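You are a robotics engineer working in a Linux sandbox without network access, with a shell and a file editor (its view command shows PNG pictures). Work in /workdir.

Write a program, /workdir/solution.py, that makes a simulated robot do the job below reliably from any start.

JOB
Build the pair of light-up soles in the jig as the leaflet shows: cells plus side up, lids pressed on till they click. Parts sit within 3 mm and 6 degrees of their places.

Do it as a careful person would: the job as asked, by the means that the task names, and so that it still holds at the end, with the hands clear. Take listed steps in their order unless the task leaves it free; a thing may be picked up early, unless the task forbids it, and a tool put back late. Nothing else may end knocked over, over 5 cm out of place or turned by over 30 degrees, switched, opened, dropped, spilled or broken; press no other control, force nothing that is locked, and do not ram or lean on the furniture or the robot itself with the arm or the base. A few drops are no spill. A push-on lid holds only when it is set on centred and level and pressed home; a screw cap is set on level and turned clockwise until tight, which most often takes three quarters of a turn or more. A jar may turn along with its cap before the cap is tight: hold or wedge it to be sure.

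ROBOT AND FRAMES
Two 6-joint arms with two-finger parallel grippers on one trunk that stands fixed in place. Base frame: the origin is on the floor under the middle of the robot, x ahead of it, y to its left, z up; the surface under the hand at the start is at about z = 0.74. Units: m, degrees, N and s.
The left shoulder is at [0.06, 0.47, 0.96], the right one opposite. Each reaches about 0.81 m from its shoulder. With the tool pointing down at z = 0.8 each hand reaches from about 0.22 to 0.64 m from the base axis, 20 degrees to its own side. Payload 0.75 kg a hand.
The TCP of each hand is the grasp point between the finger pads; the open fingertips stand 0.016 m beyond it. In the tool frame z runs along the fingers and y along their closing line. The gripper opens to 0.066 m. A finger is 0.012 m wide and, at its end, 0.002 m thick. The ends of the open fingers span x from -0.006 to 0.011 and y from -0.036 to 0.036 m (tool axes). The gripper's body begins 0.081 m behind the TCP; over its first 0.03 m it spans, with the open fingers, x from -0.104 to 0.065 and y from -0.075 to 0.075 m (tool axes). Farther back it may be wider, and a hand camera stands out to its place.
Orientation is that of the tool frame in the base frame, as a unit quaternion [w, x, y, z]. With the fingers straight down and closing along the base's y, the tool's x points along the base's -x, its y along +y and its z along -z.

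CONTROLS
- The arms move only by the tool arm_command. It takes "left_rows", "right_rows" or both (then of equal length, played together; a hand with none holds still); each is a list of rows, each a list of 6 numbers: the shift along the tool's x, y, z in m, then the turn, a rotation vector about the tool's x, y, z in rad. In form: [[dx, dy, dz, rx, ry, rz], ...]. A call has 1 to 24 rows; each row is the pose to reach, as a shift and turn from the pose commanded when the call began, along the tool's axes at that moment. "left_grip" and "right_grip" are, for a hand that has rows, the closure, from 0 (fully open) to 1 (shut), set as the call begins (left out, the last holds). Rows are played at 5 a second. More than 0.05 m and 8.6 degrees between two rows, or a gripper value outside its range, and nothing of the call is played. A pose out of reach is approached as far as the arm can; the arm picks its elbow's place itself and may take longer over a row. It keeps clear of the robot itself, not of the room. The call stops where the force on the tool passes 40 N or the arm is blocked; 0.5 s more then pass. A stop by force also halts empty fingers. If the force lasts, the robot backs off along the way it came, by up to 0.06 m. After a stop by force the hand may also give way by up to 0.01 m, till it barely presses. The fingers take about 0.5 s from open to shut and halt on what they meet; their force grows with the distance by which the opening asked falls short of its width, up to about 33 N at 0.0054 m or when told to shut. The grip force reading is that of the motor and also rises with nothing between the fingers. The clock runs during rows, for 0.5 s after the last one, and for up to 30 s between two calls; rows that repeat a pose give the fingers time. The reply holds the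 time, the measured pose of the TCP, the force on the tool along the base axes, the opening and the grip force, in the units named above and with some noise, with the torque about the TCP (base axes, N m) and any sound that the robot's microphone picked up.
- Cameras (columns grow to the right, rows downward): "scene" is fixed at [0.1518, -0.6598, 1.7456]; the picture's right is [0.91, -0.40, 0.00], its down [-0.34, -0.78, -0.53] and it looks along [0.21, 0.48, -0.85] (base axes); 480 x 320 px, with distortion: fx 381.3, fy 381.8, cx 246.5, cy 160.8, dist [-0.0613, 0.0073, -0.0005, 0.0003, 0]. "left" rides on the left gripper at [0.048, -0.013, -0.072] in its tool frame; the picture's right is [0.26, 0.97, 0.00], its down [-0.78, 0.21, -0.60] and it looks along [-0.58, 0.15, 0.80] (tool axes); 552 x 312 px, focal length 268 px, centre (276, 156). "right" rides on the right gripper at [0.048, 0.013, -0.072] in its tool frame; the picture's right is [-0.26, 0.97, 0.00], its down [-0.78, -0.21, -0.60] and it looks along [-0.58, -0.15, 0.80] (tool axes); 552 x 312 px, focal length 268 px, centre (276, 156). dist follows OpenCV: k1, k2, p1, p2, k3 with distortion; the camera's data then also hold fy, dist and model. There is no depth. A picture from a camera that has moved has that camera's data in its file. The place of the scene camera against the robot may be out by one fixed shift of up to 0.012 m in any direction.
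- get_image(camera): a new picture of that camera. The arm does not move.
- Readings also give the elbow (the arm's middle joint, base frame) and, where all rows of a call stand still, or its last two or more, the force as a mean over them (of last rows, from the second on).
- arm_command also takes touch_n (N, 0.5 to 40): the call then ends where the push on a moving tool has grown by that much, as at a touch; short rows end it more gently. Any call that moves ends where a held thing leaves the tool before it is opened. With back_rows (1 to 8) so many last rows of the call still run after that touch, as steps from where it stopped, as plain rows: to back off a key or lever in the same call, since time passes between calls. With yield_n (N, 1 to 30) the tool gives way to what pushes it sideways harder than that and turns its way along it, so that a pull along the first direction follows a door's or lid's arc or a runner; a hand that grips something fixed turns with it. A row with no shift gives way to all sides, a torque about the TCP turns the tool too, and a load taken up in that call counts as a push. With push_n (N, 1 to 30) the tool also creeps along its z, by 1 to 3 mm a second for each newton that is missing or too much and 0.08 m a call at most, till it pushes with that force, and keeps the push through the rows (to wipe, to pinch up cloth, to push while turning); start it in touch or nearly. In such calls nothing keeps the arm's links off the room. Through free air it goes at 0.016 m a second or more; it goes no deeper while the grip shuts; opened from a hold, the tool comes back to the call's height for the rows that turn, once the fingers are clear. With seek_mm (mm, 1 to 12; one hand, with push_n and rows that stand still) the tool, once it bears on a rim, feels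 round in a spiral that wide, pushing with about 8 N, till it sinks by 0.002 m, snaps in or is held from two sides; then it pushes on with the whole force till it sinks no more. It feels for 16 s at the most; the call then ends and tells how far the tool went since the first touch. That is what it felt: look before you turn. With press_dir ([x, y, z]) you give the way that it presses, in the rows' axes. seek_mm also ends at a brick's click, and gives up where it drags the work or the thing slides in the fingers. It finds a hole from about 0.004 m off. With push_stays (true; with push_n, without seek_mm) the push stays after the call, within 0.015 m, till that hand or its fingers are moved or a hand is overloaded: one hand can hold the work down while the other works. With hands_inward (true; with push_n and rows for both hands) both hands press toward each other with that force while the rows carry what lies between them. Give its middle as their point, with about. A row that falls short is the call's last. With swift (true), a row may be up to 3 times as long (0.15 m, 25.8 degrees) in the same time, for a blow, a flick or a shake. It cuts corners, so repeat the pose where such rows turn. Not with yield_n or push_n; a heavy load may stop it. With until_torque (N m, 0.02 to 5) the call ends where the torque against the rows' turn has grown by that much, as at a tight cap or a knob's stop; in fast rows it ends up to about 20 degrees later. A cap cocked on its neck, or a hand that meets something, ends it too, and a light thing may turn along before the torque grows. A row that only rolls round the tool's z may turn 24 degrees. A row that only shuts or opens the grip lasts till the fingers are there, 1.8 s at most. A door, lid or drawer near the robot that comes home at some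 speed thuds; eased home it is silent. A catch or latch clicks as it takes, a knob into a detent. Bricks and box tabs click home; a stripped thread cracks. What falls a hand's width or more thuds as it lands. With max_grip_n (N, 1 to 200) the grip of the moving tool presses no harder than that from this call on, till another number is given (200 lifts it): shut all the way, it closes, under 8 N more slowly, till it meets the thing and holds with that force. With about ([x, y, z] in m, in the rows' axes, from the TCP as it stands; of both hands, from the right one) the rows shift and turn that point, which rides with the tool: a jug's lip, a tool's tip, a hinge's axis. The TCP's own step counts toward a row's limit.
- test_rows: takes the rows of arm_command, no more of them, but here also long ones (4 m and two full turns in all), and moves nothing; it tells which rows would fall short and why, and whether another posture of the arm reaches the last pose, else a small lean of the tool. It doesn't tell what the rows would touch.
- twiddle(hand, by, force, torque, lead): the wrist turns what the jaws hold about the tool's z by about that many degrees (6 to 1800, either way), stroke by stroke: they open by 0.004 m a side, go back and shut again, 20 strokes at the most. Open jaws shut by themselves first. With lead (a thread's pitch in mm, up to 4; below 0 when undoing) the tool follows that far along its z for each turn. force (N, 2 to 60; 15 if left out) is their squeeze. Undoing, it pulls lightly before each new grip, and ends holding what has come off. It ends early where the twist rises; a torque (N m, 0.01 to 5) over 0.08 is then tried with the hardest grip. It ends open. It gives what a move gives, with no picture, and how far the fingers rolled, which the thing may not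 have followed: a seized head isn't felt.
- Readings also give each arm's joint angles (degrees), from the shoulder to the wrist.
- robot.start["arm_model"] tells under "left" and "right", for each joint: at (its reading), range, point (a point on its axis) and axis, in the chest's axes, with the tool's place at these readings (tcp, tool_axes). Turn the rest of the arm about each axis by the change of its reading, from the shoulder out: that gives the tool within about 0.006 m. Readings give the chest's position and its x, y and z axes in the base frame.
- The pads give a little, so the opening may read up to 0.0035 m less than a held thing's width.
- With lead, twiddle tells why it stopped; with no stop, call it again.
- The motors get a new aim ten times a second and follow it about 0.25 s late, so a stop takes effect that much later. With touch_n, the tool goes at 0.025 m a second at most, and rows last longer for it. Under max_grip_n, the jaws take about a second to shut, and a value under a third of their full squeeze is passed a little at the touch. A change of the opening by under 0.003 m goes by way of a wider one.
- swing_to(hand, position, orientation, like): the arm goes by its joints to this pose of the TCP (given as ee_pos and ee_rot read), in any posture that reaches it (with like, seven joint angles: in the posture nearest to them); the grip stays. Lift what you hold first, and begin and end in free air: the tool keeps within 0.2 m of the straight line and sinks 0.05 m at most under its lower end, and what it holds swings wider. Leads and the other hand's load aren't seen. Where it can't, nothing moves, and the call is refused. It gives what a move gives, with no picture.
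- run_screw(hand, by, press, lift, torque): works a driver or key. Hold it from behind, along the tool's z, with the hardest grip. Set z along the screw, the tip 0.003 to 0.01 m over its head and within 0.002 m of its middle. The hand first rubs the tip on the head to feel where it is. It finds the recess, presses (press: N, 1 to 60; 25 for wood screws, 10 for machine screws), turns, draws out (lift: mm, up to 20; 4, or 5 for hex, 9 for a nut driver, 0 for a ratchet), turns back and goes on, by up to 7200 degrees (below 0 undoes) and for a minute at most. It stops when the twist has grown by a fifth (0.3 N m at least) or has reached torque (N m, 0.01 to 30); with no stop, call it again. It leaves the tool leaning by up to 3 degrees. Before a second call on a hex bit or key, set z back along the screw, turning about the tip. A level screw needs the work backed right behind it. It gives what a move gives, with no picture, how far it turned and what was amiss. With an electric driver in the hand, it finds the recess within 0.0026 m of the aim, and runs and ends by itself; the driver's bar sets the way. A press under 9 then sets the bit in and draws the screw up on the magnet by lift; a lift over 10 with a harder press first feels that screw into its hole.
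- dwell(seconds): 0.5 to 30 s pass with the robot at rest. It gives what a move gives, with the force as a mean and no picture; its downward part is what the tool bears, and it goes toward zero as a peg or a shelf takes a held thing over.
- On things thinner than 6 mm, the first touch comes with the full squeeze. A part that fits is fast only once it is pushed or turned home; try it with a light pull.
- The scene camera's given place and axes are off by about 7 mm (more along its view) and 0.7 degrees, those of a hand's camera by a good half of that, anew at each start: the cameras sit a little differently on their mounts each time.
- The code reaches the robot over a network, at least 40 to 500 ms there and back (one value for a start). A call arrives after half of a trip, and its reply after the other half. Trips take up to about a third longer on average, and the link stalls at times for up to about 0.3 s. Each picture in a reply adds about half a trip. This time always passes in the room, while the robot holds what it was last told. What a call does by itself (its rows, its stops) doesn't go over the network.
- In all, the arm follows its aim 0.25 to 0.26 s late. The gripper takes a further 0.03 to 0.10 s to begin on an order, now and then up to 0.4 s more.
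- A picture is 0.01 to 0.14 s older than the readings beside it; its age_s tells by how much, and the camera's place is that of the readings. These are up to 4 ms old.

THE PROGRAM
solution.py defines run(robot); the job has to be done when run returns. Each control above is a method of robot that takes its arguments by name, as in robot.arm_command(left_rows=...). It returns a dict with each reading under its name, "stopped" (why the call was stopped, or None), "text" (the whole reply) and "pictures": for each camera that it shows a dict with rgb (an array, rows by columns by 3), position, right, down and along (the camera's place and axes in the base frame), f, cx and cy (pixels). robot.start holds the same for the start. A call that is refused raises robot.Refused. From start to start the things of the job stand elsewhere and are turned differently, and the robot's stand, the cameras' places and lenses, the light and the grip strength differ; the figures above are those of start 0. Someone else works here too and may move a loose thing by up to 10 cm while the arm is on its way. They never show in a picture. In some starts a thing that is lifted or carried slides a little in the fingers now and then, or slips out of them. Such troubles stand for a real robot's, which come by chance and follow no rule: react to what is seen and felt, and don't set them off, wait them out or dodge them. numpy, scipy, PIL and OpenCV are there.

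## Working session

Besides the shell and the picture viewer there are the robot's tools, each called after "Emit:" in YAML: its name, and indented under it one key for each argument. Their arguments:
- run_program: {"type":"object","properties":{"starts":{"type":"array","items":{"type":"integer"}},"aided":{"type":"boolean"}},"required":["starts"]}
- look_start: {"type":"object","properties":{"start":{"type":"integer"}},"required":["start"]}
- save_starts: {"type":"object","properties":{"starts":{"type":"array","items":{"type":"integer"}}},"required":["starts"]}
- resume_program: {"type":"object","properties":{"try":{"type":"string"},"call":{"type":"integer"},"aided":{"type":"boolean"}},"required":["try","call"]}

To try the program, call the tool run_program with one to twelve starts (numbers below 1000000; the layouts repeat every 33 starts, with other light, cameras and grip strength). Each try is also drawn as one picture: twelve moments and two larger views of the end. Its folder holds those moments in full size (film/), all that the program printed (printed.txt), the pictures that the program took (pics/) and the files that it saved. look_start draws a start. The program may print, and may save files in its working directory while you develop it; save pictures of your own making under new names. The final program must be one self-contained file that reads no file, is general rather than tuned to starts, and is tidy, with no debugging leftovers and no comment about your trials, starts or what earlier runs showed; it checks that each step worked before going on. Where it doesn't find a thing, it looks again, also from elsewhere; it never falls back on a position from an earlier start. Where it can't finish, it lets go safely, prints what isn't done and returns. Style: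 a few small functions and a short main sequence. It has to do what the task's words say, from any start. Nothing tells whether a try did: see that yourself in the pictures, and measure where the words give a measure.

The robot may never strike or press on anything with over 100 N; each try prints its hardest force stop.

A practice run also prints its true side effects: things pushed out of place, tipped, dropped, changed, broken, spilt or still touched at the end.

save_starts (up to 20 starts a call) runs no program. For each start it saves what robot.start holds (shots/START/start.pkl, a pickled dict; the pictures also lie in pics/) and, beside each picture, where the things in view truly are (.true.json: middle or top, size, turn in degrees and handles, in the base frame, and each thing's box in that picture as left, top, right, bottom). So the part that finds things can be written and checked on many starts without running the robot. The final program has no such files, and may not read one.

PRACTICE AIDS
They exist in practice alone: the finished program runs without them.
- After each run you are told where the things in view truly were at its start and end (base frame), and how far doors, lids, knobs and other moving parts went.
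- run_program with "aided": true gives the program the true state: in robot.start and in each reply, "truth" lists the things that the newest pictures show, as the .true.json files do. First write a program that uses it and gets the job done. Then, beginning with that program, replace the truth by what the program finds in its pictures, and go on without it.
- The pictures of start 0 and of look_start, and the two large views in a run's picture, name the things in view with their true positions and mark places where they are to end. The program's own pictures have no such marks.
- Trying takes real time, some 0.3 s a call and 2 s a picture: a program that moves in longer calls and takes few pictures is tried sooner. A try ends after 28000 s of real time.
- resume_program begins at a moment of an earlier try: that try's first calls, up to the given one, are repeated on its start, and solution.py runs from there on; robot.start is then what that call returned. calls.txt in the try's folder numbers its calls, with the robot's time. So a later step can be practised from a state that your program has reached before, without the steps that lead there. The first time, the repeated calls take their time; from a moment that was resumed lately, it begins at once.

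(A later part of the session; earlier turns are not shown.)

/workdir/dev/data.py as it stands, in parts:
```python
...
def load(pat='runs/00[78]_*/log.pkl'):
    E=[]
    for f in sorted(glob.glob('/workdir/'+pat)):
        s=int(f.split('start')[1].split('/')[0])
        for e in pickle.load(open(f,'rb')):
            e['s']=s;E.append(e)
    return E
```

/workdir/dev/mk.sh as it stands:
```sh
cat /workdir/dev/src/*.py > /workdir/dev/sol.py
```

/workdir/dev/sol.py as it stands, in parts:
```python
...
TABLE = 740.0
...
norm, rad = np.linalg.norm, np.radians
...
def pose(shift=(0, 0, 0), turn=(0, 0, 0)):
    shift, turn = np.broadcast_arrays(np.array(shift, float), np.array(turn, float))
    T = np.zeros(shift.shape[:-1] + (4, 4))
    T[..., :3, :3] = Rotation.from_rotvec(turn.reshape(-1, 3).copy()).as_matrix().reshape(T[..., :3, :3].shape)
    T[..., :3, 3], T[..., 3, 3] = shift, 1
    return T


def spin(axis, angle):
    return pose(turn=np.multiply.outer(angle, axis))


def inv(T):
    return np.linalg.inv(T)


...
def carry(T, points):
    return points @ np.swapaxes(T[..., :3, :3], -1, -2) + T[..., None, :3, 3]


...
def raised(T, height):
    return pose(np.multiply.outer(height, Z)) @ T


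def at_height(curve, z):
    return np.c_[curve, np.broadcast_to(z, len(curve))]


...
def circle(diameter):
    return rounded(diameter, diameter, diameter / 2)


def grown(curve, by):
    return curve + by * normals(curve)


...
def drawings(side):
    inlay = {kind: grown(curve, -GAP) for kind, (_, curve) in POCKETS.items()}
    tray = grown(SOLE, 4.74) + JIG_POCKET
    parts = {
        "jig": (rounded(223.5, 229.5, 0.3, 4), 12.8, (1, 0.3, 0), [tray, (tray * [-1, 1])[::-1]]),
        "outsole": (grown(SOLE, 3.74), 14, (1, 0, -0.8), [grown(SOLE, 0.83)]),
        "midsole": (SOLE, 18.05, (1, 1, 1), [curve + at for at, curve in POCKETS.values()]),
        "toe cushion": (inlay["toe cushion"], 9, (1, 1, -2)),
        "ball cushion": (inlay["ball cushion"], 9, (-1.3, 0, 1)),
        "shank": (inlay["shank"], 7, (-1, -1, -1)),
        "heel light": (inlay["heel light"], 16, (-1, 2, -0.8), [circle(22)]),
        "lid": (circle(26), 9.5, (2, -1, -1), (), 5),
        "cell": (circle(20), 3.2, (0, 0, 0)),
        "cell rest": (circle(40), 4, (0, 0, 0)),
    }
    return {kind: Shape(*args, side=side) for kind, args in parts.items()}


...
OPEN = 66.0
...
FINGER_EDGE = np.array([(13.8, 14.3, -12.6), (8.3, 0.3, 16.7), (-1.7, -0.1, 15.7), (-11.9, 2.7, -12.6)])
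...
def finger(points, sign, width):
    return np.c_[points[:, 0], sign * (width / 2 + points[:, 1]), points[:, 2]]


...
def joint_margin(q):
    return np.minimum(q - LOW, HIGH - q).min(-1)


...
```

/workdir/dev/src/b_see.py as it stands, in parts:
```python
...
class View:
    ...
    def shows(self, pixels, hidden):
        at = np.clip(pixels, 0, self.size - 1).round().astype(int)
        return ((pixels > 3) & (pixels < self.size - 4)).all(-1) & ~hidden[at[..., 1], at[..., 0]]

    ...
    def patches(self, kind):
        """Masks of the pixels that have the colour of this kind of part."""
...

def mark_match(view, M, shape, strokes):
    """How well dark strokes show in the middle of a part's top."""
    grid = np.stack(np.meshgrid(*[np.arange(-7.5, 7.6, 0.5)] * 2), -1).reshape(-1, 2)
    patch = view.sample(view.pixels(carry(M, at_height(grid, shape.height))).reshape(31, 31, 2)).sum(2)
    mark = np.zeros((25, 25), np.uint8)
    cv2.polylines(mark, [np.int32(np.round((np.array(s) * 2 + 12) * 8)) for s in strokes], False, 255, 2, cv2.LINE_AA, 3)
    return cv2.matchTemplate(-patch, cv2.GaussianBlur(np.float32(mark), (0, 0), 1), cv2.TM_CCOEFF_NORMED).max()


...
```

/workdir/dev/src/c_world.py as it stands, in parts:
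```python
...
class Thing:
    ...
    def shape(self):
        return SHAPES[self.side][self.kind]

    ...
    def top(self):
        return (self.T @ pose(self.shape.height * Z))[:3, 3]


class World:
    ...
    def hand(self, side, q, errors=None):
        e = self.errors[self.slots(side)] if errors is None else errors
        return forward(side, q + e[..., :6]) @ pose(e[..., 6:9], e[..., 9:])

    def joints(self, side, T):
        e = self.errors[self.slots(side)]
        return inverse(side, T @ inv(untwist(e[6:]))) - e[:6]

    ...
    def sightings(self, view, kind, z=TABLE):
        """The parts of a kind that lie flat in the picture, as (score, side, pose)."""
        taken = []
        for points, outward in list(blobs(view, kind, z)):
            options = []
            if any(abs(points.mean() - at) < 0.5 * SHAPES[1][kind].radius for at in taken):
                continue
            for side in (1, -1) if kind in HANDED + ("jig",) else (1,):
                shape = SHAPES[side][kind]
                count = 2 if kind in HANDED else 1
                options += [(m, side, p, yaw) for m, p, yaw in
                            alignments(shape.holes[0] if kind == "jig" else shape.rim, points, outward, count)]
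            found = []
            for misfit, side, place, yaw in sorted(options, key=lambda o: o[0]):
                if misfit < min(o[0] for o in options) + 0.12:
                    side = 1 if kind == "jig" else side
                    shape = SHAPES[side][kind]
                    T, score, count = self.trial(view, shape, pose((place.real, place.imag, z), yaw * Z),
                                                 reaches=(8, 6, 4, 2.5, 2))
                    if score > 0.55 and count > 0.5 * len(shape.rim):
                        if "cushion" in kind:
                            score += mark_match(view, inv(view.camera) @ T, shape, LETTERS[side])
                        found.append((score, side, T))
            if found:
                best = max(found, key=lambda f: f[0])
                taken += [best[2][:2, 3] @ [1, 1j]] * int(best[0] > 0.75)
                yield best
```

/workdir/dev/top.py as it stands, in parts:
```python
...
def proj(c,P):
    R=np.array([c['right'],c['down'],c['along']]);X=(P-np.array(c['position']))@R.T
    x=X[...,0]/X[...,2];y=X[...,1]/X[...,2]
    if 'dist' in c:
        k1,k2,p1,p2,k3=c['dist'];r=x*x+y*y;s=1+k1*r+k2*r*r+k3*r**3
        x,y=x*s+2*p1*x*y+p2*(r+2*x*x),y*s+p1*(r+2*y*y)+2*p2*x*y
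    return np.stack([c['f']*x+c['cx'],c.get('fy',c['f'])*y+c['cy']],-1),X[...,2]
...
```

View /workdir/v/a.png

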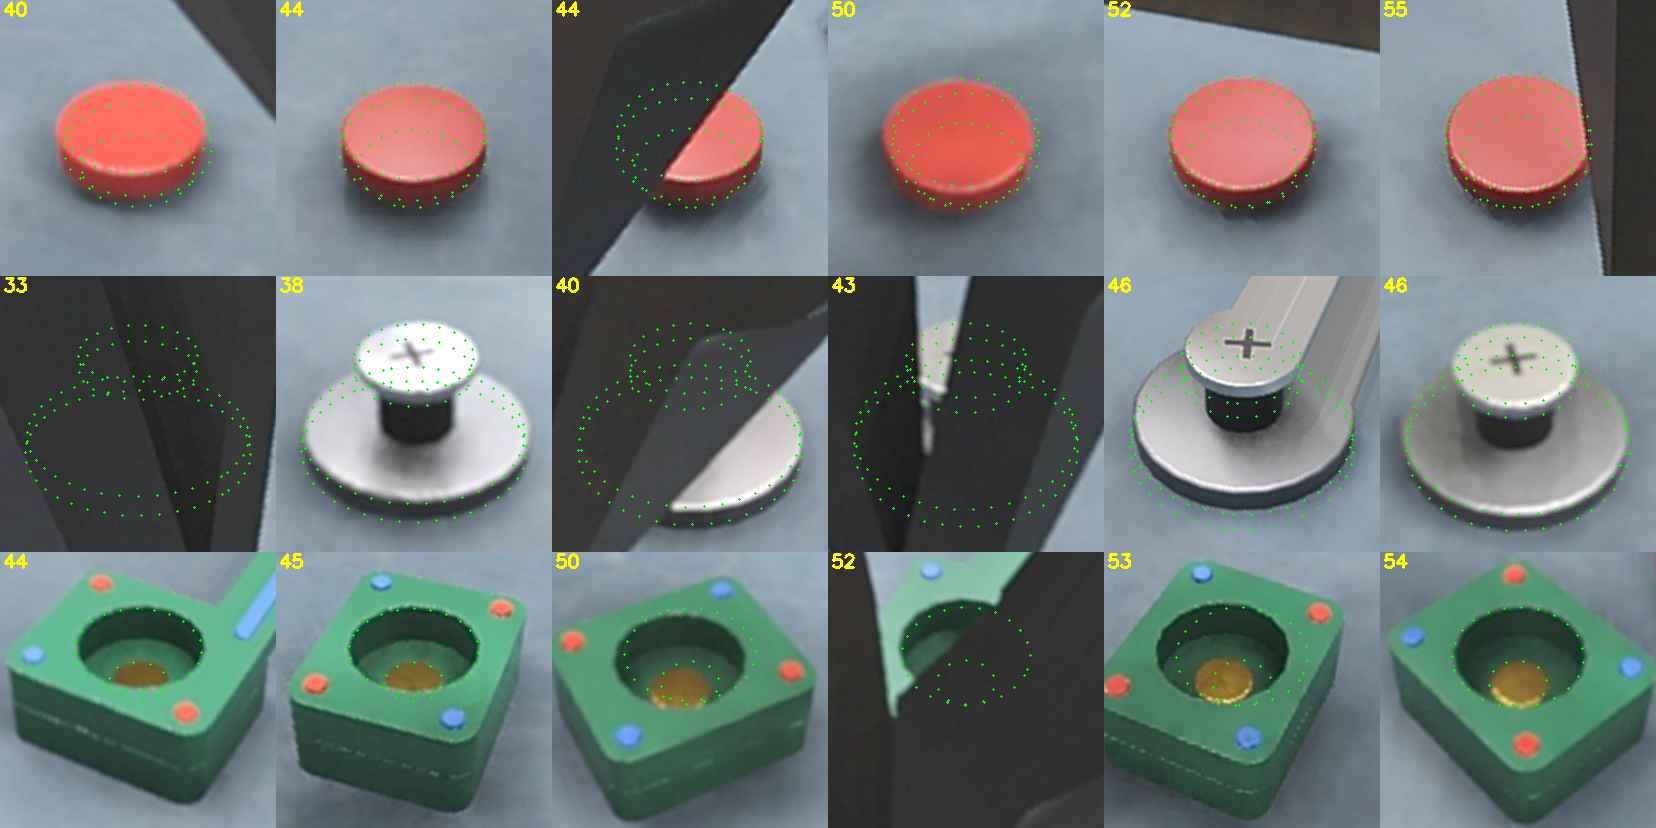

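```bash
cd /workdir; python3 - <<'E'
p='dev/src/a_base.py';s=open(p).read()
s=s.replace('(inlay["shank"], 7,','(inlay["shank"], 5.5,').replace('(inlay["heel light"], 16, (-1, 2, -0.8), [circle(22)])','(grown(inlay["heel light"], 0.1), 16.5, (-1, 2, -0.8), [circle(21.55)])')
s=s.replace('(circle(26), 9.5, (2, -1, -1), (), 5)','(circle(25.3), 9.2, (2, -1, -1), (), 3.8)').replace('(circle(20), 3.2,','(circle(19.8), 3.1,').replace('(circle(40), 4,','(circle(39.3), 3.3,')
open(p,'w').write(s)
p='dev/src/c_world.py';s=open(p).read()
s=s.replace('''                    if score > 0.55 and count > 0.5 * len(shape.rim):
''','''                    if score > 0.55 and count > 0.5 * len(shape.rim) and coloured(view, kind, shape, T) > 0.7:
''')
open(p,'w').write(s)
p='dev/src/b_see.py';s=open(p).read()
s=s.replace('''def mark_match(''','''def coloured(view, kind, shape, T):
    """The share of a ring just inside a part's outline that has the part's colour."""
    ring = grown(shape.holes[0], -8) if kind == "jig" else grown(shape.rim, -1.6)
    pixels = view.pixels(carry(inv(view.camera) @ T, at_height(ring, shape.height)))
    other = view.fingers | ~np.any(view.patches(kind), axis=0)
    return view.shows(pixels, other).sum() / max(1, view.shows(pixels, view.fingers).sum())


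def mark_match(''')
open(p,'w').write(s)
E
cat > dev/src/d_plan.py <<'E'

# ---------------------------------------------------------------- room to move, grasps and routes

CELL = 2.5
GRID = np.stack(np.meshgrid(np.arange(0, 1000, CELL), np.arange(-850, 850, CELL), indexing="ij"), -1)
STAND_FRONT, STAND_TOP = 183, 835
DOWN = spin(Y, np.pi)
BODY = np.array([(x, y, z) for x in (-104, -50, 0, 65) for y in (-75, 0, 75) for z in (-81, -125)] +
                [(x, y, z) for x in (30, 66) for y in (-35, 35) for z in (-62,)] +
                [(x, y, z) for x in (-50, 50) for y in (-50, 50) for z in (-200,)], float)
FINGER_SKIN = np.array([(8, 0, 16), (-2, 0, 16), (8, 3, 15), (-2, 3, 15), (11, 8, 3), (-7, 8, 3), (14, 15, -12),
                        (-12, 15, -12), (24, 27, -36), (-20, 27, -36), (24, 4, -36), (-20, 4, -36)], float)
# Where the fingers may close on a left part: x, y, direction in degrees, width, depth below the top.
CHORDS = {
    "outsole": [(-1.1, -32, 2, 62.2, 8)],
    "midsole": [(-0.9, -27, 2, 55.2, 6.5)],
    "toe cushion": [(2.2, 1.8, 102.6, 30.2, 5)],
    "ball cushion": [(0, 0, 102.6, 27.1, 5), (0, 0, 2, 52.4, 5)],
    "shank": [(0, 0, 0, 16, 3), (0, 0, 90, 39.8, 3)],
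    "heel light": [(0, 0, 0, 30.8, 6), (0, 0, 90, 36.8, 6)],
    "cell": [(0, 0, angle, 20, 2.6) for angle in range(0, 180, 20)],
    "lid": [(0, 0, angle, 26, 3.8) for angle in range(0, 180, 20)],
}
TURNS = {"shank": (0, 180), "heel light": (0, 180), "cell": range(0, 360, 20), "lid": range(0, 360, 20)}


class Grasp:
    """A pose of the hand in a part's frame, leaning about the line along which the fingers close."""

    def __init__(self, thing, chord, flip, lean):
        x, y, angle, self.width, self.depth = chord
        turn = spin(Z, rad(angle * thing.side + flip - 90)) @ spin(Y, rad(lean)) @ DOWN
        corners = carry(turn, FINGER_EDGE[1:3] * [1, 0, 1])
        share = np.clip(0.5 + (lean - 6) / 50, 0.15, 0.85)
        touch = np.r_[(corners[0] + share * (corners[1] - corners[0]))[:2], corners[:, 2].min()]
        self.T = pose(np.array([x * thing.side, y, thing.shape.height - self.depth]) - touch) @ turn
        self.lean, self.opening = lean, min(OPEN, self.width + 16)
        self.cost = ((lean - 6) / 20) ** 2 * (1 if lean > 0 else 1.3)


def grasps(thing):
    return [Grasp(thing, chord, flip, lean) for chord in CHORDS[thing.kind] for flip in (0, 180)
            for lean in range(-36, 37, 6)]


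def skin(width):
    return np.vstack([finger(FINGER_SKIN, sign, width) for sign in (1, -1)])


def lookup(grid, points):
    at = np.clip(np.round((points[..., :2] - GRID[0, 0]) / CELL), 0, np.array(grid.shape) - 1).astype(int)
    return grid[at[..., 0], at[..., 1]]


def footprint(thing, margin=0.0):
    mask = np.zeros(GRID.shape[:2], np.uint8)
    for z in (0, thing.shape.height):
        at = (carry(thing.T, at_height(grown(thing.shape.rim, margin), z))[:, :2] - GRID[0, 0]) / CELL
        cv2.fillPoly(mask, [np.int32(at[:, ::-1].round())], 1)
    return mask > 0


def disc(radius):
    return cv2.getStructuringElement(cv2.MORPH_ELLIPSE, (2 * int(radius / CELL) + 1,) * 2)


class Room:
    """Heights of what the hand must stay above, and where the mat is free."""

    def __init__(self, world):
        self.world = world
        self.mat = np.zeros(GRID.shape[:2], bool)
        self.fixed = np.where(GRID[..., 0] > 610, 1010.0, TABLE + 40)

    def note(self, view):
        points = carry(inv(view.camera), at_height(GRID.reshape(-1, 2), TABLE))
        self.mat |= (view.shows(view.pixels(points), ~view.mat) & (points[:, 2] > 50)).reshape(self.mat.shape)

    def settle(self, jig):
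        """Whatever is neither mat nor a part, beside or behind the jig, counts as tall."""
        for thing in self.world.things:
            self.mat |= footprint(thing, 20)
        self.mat = cv2.morphologyEx(np.uint8(self.mat), cv2.MORPH_CLOSE, disc(25)) > 0
        beyond = GRID[..., 0] - jig.T[0, 3]
        depth = cv2.distanceTransform(np.uint8(~self.mat & (beyond > 130)), cv2.DIST_L2, 3) * CELL
        self.fixed = TABLE + np.where(depth > 0, np.minimum(70 + 1.8 * depth, 275), 0)

    def heights(self, skip=None):
        """Two maps: a close one for the fingers and a wide one for the rest of the hand."""
        close = np.where(GRID[..., 0] < STAND_FRONT, STAND_TOP, self.fixed).astype(np.float32)
        for thing in self.world.things:
            if thing is not skip:
                close = np.where(footprint(thing, 1), np.maximum(close, np.float32(thing.top[2])), close)
        return close, cv2.dilate(close, disc(8))

    def free_spots(self, thing):
        """Poses on the mat where a part can be put down with room around it."""
        free = cv2.erode(np.uint8(self.mat & (self.heights(thing)[0] < TABLE + 1)), disc(16))
        x, y, yaw = np.mgrid[230:700:22, -450:451:30, 0:360:360 if thing.kind in ("cell", "lid") else 20].reshape(3, -1)
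        spots = pose(np.c_[x, y, np.full(len(x), TABLE)], np.outer(rad(yaw), Z))
        return spots[lookup(free, carry(spots, at_height(np.r_[thing.shape.rim[::4], [[0, 0]]], 0))).all(1)]


def clearance(heights, T, points):
    points = carry(T, points)
    return (points[..., 2] - lookup(heights, points)).min(-1)


def strain(world, side, heights, T, width, sink=0.0):
    """How awkward hand poses are, with the way down to them; infinite where they can't be taken."""
    margin = np.minimum(joint_margin(world.joints(side, T)), joint_margin(world.joints(side, raised(T, 45))))
    cost, reached = np.full(margin.shape, np.inf), margin > 0
    room = np.minimum(clearance(heights[1], T[reached], BODY) - 6, clearance(heights[0], T[reached], skin(width)) + sink)
    cost[reached] = np.where(room > 0, 0.6 * np.exp(-margin[reached] / rad(8)), np.inf)
    return cost


def route(room, thing, goal, banned=()):
    """The cheapest way to get a part to its goal: legs of (side, grasp, pose to put it down at, whether that is the goal)."""
    world, heights, options = room.world, room.heights(thing), grasps(thing)
    goals = goal @ spin(Z, rad(np.array(TURNS.get(thing.kind, (0,)), float)))
    starts, ends = {}, {}
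    for side in (1, -1):
        for g in options:
            starts[side, g] = g.cost + strain(world, side, heights, (thing.T @ g.T)[None], g.opening, 1.5)[0]
            costs = g.cost + strain(world, side, heights, goals @ g.T, g.width + 4, 8)
            ends[side, g] = costs.min(), goals[costs.argmin()]
    total, key = min(((0.3 * starts[k] + ends[k][0], k) for k in starts), key=lambda o: o[0])
    best = [(*key, ends[key][1], True)]
    if total > 2.5:
        spots = room.free_spots(thing)
        turns = goals[:, None] if thing.kind in ("cell", "lid") else None

        def at_spots(costs):
            keys = sorted((k for k in costs if costs[k] < np.inf), key=costs.get)
            keys = [k for side in (1, -1) for k in [k for k in keys if k[0] == side][:14]]
            table = np.array([costs[side, g] + 0.5 * strain(world, side, heights, spots @ g.T, g.opening, 1.5)
                              for side, g in keys] + [np.full(len(spots), np.inf)])
            return table.min(0), [keys[i] if keys else None for i in table.argmin(0)]

        first, givers = at_spots({k: 0.5 * c for k, c in starts.items()})
        second, takers = at_spots({k: 1.3 * c[0] for k, c in ends.items()})
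        costs = 1.2 + first + second + norm(spots[:, :2, 3] - goal[:2, 3], axis=1) / 2000
        if len(spots) and costs.min() < total:
            i = costs.argmin()
            total, best = costs[i], [(*givers[i], spots[i], False), (*takers[i], ends[takers[i]][1], True)]
    return (best if total < np.inf else []), total

E
sh dev/mk.sh; cat > dev/jigs.py <<'E'
import sys;sys.path.insert(0,'dev')
from sol import *;from top import *
J={}
for s in range(33):
    d=pickle.load(open(f'shots/{s}/start.pkl','rb'));sc={}
    for k in('scene','left','right'):
        c=d['pictures'][k];im=cv2.GaussianBlur(c['rgb'].astype('f'),(0,0),1)+8;ch=np.log(im[...,2]/im[...,0])
        def val(P):
            uv,dd=proj(c,P/1000);ok=(uv[:,0]>0)&(uv[:,1]>0)&(uv[:,0]<im.shape[1]-1)&(uv[:,1]<im.shape[0]-1)&(dd>0);uv=uv[ok].astype(int)
            v=ch[uv[:,1],uv[:,0]];return v[(im[uv[:,1],uv[:,0]].max(1)>75)&(v>-0.4)]
        g=np.mgrid[-100:101:8,-100:101:8].reshape(2,-1).T
        allv=val(at_height(np.mgrid[250:650:8,-400:500:8].reshape(2,-1).T,745));m=np.percentile(allv,70) if len(allv) else 0
        for x in(335,385,435,485,535,585):
            for y in range(-125,226,50):
                v=val(at_height(g+[x,y],752));sc[x,y]=sc.get((x,y),0)+np.sum(np.where(v<m-0.11,1,-2))*(1.5 if k=='scene' else 1)
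    J[s]=max(sc,key=sc.get)
print(J);pickle.dump(J,open('dev/jigs.pkl','wb'))
E
python3 dev/jigs.py
```

```text
{0: (385, -25), 1: (435, 125), 2: (435, -75), 3: (535, 175), 4: (435, -75), 5: (435, 125), 6: (485, 75), 7: (485, 75), 8: (485, 25), 9: (435, 25), 10: (535, 25), 11: (435, 25), 12: (485, 75), 13: (485, -25), 14: (435, 25), 15: (435, -75), 16: (485, -25), 17: (435, 25), 18: (435, 25), 19: (485, 25), 20: (435, 75), 21: (435, -25), 22: (485, 175), 23: (485, -25), 24: (435, 75), 25: (485, 75), 26: (435, -25), 27: (485, -25), 28: (435, 125), 29: (435, 75), 30: (435, 25), 31: (485, 75), 32: (485, -25)}
```

```bash
cd /workdir && ls -la . dev dev/src runs && cat dev/mk.sh && cat dev/src/a_base.py
```

```text
.:
total 36
drwxr-xr-x  8 agent agent 4096 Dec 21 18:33 .
drwxr-xr-x 22 root  root  4096 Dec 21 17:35 ..
drwxr-xr-x  4 agent agent 4096 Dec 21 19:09 dev
drwxr-xr-x  2 agent agent 4096 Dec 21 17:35 pics
drwxr-xr-x 22 agent agent 4096 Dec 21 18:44 runs
drwxr-xr-x 35 agent agent 4096 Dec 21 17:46 shots
-rw-r--r--  1 agent agent 2181 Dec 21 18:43 solution.py
drwxr-xr-x  3 agent agent 4096 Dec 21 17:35 start0
drwxr-xr-x  2 agent agent 4096 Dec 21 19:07 v

dev:
total 1136
drwxr-xr-x 4 agent agent   4096 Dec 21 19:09 .
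drwxr-xr-x 8 agent agent   4096 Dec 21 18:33 ..
drwxr-xr-x 2 agent agent   4096 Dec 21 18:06 __pycache__
-rw-r--r-- 1 agent agent   9268 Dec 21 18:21 ba.py
-rw-r--r-- 1 agent agent   1799 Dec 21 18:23 ba2.py
-rw-r--r-- 1 agent agent 730017 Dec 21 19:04 cams.pkl
-rw-r--r-- 1 agent agent    598 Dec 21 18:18 crops.py
-rw-r--r-- 1 agent agent   1317 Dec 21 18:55 ctrl.py
-rw-r--r-- 1 agent agent    267 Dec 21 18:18 data.py
-rw-r--r-- 1 agent agent   2313 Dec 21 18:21 edge.py
-rw-r--r-- 1 agent agent  42479 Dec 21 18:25 err.pkl
-rw-r--r-- 1 agent agent    697 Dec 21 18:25 err.py
-rw-r--r-- 1 agent agent   1577 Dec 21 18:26 err2.py
-rw-r--r-- 1 agent agent    759 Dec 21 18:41 err3.py
-rw-r--r-- 1 agent agent   6416 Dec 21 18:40 fing.pkl
-rw-r--r-- 1 agent agent   3523 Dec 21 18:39 fing.py
-rw-r--r-- 1 agent agent   2358 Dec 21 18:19 init_shapes.py
-rw-r--r-- 1 agent agent    346 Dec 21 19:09 jigs.pkl
-rw-r--r-- 1 agent agent   1020 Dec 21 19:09 jigs.py
-rw-r--r-- 1 agent agent   4018 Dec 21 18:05 lib0.py
-rw-r--r-- 1 agent agent     48 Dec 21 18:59 mk.sh
-rw-r--r-- 1 agent agent    950 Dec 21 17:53 mont.py
-rw-r--r-- 1 agent agent    991 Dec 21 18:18 rect.py
-rw-r--r-- 1 agent agent   1479 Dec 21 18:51 shapes.py
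-rw-r--r-- 1 agent agent  12267 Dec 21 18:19 shapes0.pkl
-rw-r--r-- 1 agent agent    262 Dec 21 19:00 show.py
-rw-r--r-- 1 agent agent  36017 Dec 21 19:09 sol.py
drwxr-xr-x 2 agent agent   4096 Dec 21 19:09 src
-rw-r--r-- 1 agent agent  52046 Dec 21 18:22 st1.pkl
-rw-r--r-- 1 agent agent  63925 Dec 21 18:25 st2.pkl
-rw-r--r-- 1 agent agent   2608 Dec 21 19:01 t1.py
-rw-r--r-- 1 agent agent   1799 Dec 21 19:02 t2.py
-rw-r--r-- 1 agent agent   1257 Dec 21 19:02 t3.py
-rw-r--r-- 1 agent agent   2653 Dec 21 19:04 t4.py
-rw-r--r-- 1 agent agent   1347 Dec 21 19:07 t5.py
-rw-r--r-- 1 agent agent   1617 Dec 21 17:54 top.py
-rw-r--r-- 1 agent agent  80042 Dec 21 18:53 truth.pkl

dev/src:
total 52
drwxr-xr-x 2 agent agent  4096 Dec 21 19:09 .
drwxr-xr-x 4 agent agent  4096 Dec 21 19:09 ..
-rw-r--r-- 1 agent agent  9021 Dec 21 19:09 a_base.py
-rw-r--r-- 1 agent agent 12583 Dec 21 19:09 b_see.py
-rw-r--r-- 1 agent agent  6803 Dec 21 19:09 c_world.py
-rw-r--r-- 1 agent agent  7610 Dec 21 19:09 d_plan.py

runs:
total 88
drwxr-xr-x 22 agent agent 4096 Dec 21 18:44 .
drwxr-xr-x  8 agent agent 4096 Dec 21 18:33 ..
drwxr-xr-x  3 agent agent 4096 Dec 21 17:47 003_start1
drwxr-xr-x  4 agent agent 4096 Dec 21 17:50 004_start0
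drwxr-xr-x  4 agent agent 4096 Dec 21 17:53 005_start0
drwxr-xr-x  4 agent agent 4096 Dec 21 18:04 006_start0
drwxr-xr-x  4 agent agent 4096 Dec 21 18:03 006_start1
drwxr-xr-x  4 agent agent 4096 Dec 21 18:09 007_start0
drwxr-xr-x  4 agent agent 4096 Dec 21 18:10 007_start1
drwxr-xr-x  4 agent agent 4096 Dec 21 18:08 007_start14
drwxr-xr-x  4 agent agent 4096 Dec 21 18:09 007_start2
drwxr-xr-x  4 agent agent 4096 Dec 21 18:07 007_start22
drwxr-xr-x  4 agent agent 4096 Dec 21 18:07 007_start6
drwxr-xr-x  4 agent agent 4096 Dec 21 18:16 008_start12
drwxr-xr-x  4 agent agent 4096 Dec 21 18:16 008_start22
drwxr-xr-x  4 agent agent 4096 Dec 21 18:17 008_start6
drwxr-xr-x  4 agent agent 4096 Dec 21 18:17 008_start7
drwxr-xr-x  4 agent agent 4096 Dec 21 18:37 010_start0
drwxr-xr-x  4 agent agent 4096 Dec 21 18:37 010_start1
drwxr-xr-x  4 agent agent 4096 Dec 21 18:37 010_start3
drwxr-xr-x  4 agent agent 4096 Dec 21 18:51 011_start0
drwxr-xr-x  4 agent agent 4096 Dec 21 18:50 011_start6
cat /workdir/dev/src/*.py > /workdir/dev/sol.py
"""Builds the pair of light-up soles in the jig.

The hand cameras find the parts by their outlines, and the same pictures calibrate the arms.
Lengths are in mm, angles in radians unless named degrees, poses are 4 x 4 matrices.
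"""
import cv2
import numpy as np
from scipy.interpolate import CubicSpline
from scipy.ndimage import gaussian_filter1d
from scipy.spatial import cKDTree
from scipy.spatial.transform import Rotation

TABLE = 740.0
X, Y, Z = np.eye(3)
norm, rad = np.linalg.norm, np.radians


class Trouble(Exception):
    """A step that can't be carried through."""


# ---------------------------------------------------------------- poses

def pose(shift=(0, 0, 0), turn=(0, 0, 0)):
    shift, turn = np.broadcast_arrays(np.array(shift, float), np.array(turn, float))
    T = np.zeros(shift.shape[:-1] + (4, 4))
    T[..., :3, :3] = Rotation.from_rotvec(turn.reshape(-1, 3).copy()).as_matrix().reshape(T[..., :3, :3].shape)
    T[..., :3, 3], T[..., 3, 3] = shift, 1
    return T


def spin(axis, angle):
    return pose(turn=np.multiply.outer(angle, axis))


def inv(T):
    return np.linalg.inv(T)


def twist(T):
    return np.r_[T[:3, 3], Rotation.from_matrix(T[:3, :3]).as_rotvec()]


def untwist(d):
    return pose(d[:3], d[3:])


def carry(T, points):
    return points @ np.swapaxes(T[..., :3, :3], -1, -2) + T[..., None, :3, 3]


def adjoint(T):
    """Takes a small twist in the frame T to the frame in which T is given."""
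    R = T[:3, :3]
    return np.block([[R, np.cross(T[:3, 3], R.T).T], [0 * R, R]])


def yaw_of(T):
    return np.arctan2(T[1, 0], T[0, 0])


def level(T, z):
    return pose((T[0, 3], T[1, 3], z), yaw_of(T) * Z)


def raised(T, height):
    return pose(np.multiply.outer(height, Z)) @ T


def at_height(curve, z):
    return np.c_[curve, np.broadcast_to(z, len(curve))]


# ---------------------------------------------------------------- the parts' drawings

def normals(curve):
    t = np.roll(curve, -1, 0) - np.roll(curve, 1, 0)
    return np.c_[t[:, 1], -t[:, 0]] / np.maximum(norm(t, axis=1), 1e-9)[:, None]


def evenly(curve, step=1.5):
    ring = np.vstack([curve, curve[:1]])
    s = np.r_[0, np.cumsum(norm(np.diff(ring, axis=0), axis=1))]
    at = np.linspace(0, s[-1], max(8, int(s[-1] / step)), endpoint=False)
    return np.c_[np.interp(at, s, ring[:, 0]), np.interp(at, s, ring[:, 1])]


def spline(knots, step=1.5):
    ring = np.array(knots + knots[:1])
    s = np.r_[0, np.cumsum(norm(np.diff(ring, axis=0), axis=1))]
    return evenly(CubicSpline(s, ring, bc_type="periodic")(np.linspace(0, s[-1], 900, endpoint=False)), step)


def rounded(width, length, radius, step=1.5):
    a = (np.arange(120) + 0.5) * np.pi / 60
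    way = np.c_[np.cos(a), np.sin(a)]
    return evenly(radius * way + np.sign(way) * [width / 2 - radius, length / 2 - radius], step)


def circle(diameter):
    return rounded(diameter, diameter, diameter / 2)


def grown(curve, by):
    return curve + by * normals(curve)


# Outlines of the left sole: x to the right, y toward the toe.
SOLE = spline([(-11.8, 88.2), (-27, 69.1), (-35.5, 30.9), (-29.1, -23.6), (-26.9, -57.3), (-20.2, -83.7), (-15.3, -88.6),
               (17.1, -88), (26.8, -60.9), (26.6, -21.9), (28.3, -1.7), (32.7, 19.1), (22.6, 83.3), (12.2, 91.9)], 3)
POCKETS = {
    "toe cushion": ((-0.1, 68.2), spline([(24.8, -6.6), (25, -3.3), (24.3, -1), (7.7, 18.1), (-8.9, 13.8), (-20.2, -0.3),
                                          (-24.6, -11.1), (-25.1, -14), (-23, -17.7), (-19.3, -18.4), (-17.2, -18),
                                          (20.1, -9.7), (22, -9.1)])),
    "ball cushion": ((-0.3, 30.4), spline([(25.8, 17.4), (22.7, 19), (19.9, 18.7), (9.1, 16.3), (-20.3, 9.7), (-25.9, 7.2),
                                           (-27.1, 1.9), (-27.2, -1.6), (-26.6, -12.1), (-24.9, -17.6), (-21.9, -18.9),
                                           (-18.7, -18.5), (20.9, -9.7), (23.1, -9), (25.1, -7.3), (26.1, -3.7),
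                                           (27.2, 11.9)])),
    "shank": ((0.3, -13), rounded(17.6, 41.4, 4.1)),
    "heel light": ((0.45, -59), rounded(32.3, 38.3, 4.9)),
}
JIG_POCKET = np.array([-52.2, -0.25])
GAP = 0.8
LETTERS = {1: [[(-2.9, 4.6), (-2.9, -4.3), (3.4, -4.3)]],
           -1: [[(-3, -4.3), (-3, 3.8), (1.5, 3.8), (2.9, 1.9), (1.5, -0.3), (-3, -0.3)], [(0.3, -0.3), (3, -4.3)]]}


class Shape:
    """A part as a prism, with the edges that a camera sees. The tint grows from the surroundings to the part."""

    def __init__(self, rim, height, tint, holes=(), foot=0.0, side=1):
        def mirrored(curve):
            return (curve * [side, 1])[::side]

        self.rim, self.height, self.tint, self.foot = mirrored(rim), height, np.array(tint, float), foot
        self.holes = [mirrored(hole) for hole in holes]
        edges = [(self.rim, height, 1, 0), (self.rim, foot, 1, 1)] + [(hole, height, -1, 2) for hole in self.holes]
        self.points = np.vstack([at_height(curve, z) for curve, z, _, _ in edges])
        self.normals = np.vstack([at_height(sign * normals(curve), 0) for curve, _, sign, _ in edges])
        self.group = np.concatenate([np.full(len(curve), group) for curve, _, _, group in edges])
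        self.hull = self.points[self.group < 2][::3]
        self.radius = norm(self.rim, axis=1).max()
        self.step = norm(self.rim[1] - self.rim[0])


def drawings(side):
    inlay = {kind: grown(curve, -GAP) for kind, (_, curve) in POCKETS.items()}
    tray = grown(SOLE, 4.74) + JIG_POCKET
    parts = {
        "jig": (rounded(223.5, 229.5, 0.3, 4), 12.8, (1, 0.3, 0), [tray, (tray * [-1, 1])[::-1]]),
        "outsole": (grown(SOLE, 3.74), 14, (1, 0, -0.8), [grown(SOLE, 0.83)]),
        "midsole": (SOLE, 18.05, (1, 1, 1), [curve + at for at, curve in POCKETS.values()]),
        "toe cushion": (inlay["toe cushion"], 9, (1, 1, -2)),
        "ball cushion": (inlay["ball cushion"], 9, (-1.3, 0, 1)),
        "shank": (inlay["shank"], 5.5, (-1, -1, -1)),
        "heel light": (grown(inlay["heel light"], 0.1), 16.5, (-1, 2, -0.8), [circle(21.55)]),
        "lid": (circle(25.3), 9.2, (2, -1, -1), (), 3.8),
        "cell": (circle(19.8), 3.1, (0, 0, 0)),
        "cell rest": (circle(39.3), 3.3, (0, 0, 0)),
    }
    return {kind: Shape(*args, side=side) for kind, args in parts.items()}


SHAPES = {side: drawings(side) for side in (1, -1)}
HANDED = ("outsole", "midsole", "toe cushion", "ball cushion")
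REST_HEIGHT = 16.0

# ---------------------------------------------------------------- the arm and its hand

UPPER, FORE, WRIST, CRANK = 305.8, 300.0, 199.7, rad(11.22)
LOW, HIGH = rad([-170, -100, 21, -170, 8, -170]), rad([170, 67, 170, 170, 121, 170])
OPEN = 66.0
# A finger's outline at its tip: x, distance outward from the pad's edge, z.
FINGER_EDGE = np.array([(13.8, 14.3, -12.6), (8.3, 0.3, 16.7), (-1.7, -0.1, 15.7), (-11.9, 2.7, -12.6)])
FINGER_PIECES = [np.array([(8.3, 0.3, 16.7), (-1.7, -0.1, 15.7), (18, 24, -33), (18, 4.5, -33), (-26, 6.5, -52)]),
                 np.array([(x, y, z) for x, z in ((18, -29), (23, -36), (24, -45), (-20, -45)) for y in (4.5, 27)] +
                          [(x, y, z) for x, z in ((17, -62), (-30, -80)) for y in (7, 45)])]


def finger(points, sign, width):
    return np.c_[points[:, 0], sign * (width / 2 + points[:, 1]), points[:, 2]]


def shoulder(side):
    return np.array([60, 470 * side, 960.0])


def forward(side, q):
    q = np.moveaxis(q, -1, 0)
    T = pose(shoulder(side)) @ spin(Z, q[0]) @ spin(Y, q[1] + CRANK) @ pose(UPPER * Z) @ spin(Y, q[2] - CRANK)
    return T @ pose(FORE * Z) @ spin(Z, q[3]) @ spin(Y, q[4]) @ spin(Z, q[5]) @ pose(WRIST * Z)


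def inverse(side, T):
    w = T[..., :3, 3] - WRIST * T[..., :3, 2] - shoulder(side)
    d = np.minimum(norm(w, axis=-1), UPPER + FORE - 0.01)
    heading = np.arctan2(w[..., 1], w[..., 0])
    upper = np.arctan2(norm(w[..., :2], axis=-1), w[..., 2])
    upper = upper - np.arccos(np.clip((UPPER ** 2 + d * d - FORE ** 2) / (2 * UPPER * d), -1, 1))
    bend = np.arccos(np.clip((d * d - UPPER ** 2 - FORE ** 2) / (2 * UPPER * FORE), -1, 1))
    M = spin(Y, -upper - bend) @ spin(Z, -heading) @ T
    return np.stack([heading, upper - CRANK, bend + CRANK, np.arctan2(M[..., 1, 2], M[..., 0, 2]),
                     np.arccos(np.clip(M[..., 2, 2], -1, 1)), np.arctan2(M[..., 2, 1], -M[..., 2, 0])], -1)


def joint_margin(q):
    return np.minimum(q - LOW, HIGH - q).min(-1)


def picture_pose(picture):
    T = pose(1000 * np.array(picture["position"]))
    T[:3, :3] = Rotation.from_matrix(np.array([picture[k] for k in ("right", "down", "along")]).T).as_matrix()
    return T


def tool_pose(reply, name):
    w, x, y, z = reply[name + "_ee_rot"]
    return pose(1000 * np.array(reply[name + "_ee_pos"]), Rotation.from_quat([x, y, z, w]).as_rotvec())


def given_mount(side):
    right, along = np.array([0.257 * side, 0.9665, 0]), np.array([-0.576, 0.153 * side, 0.803])
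    return picture_pose(dict(position=(0.048, -0.013 * side, -0.072), right=right, down=np.cross(along, right), along=along))
```

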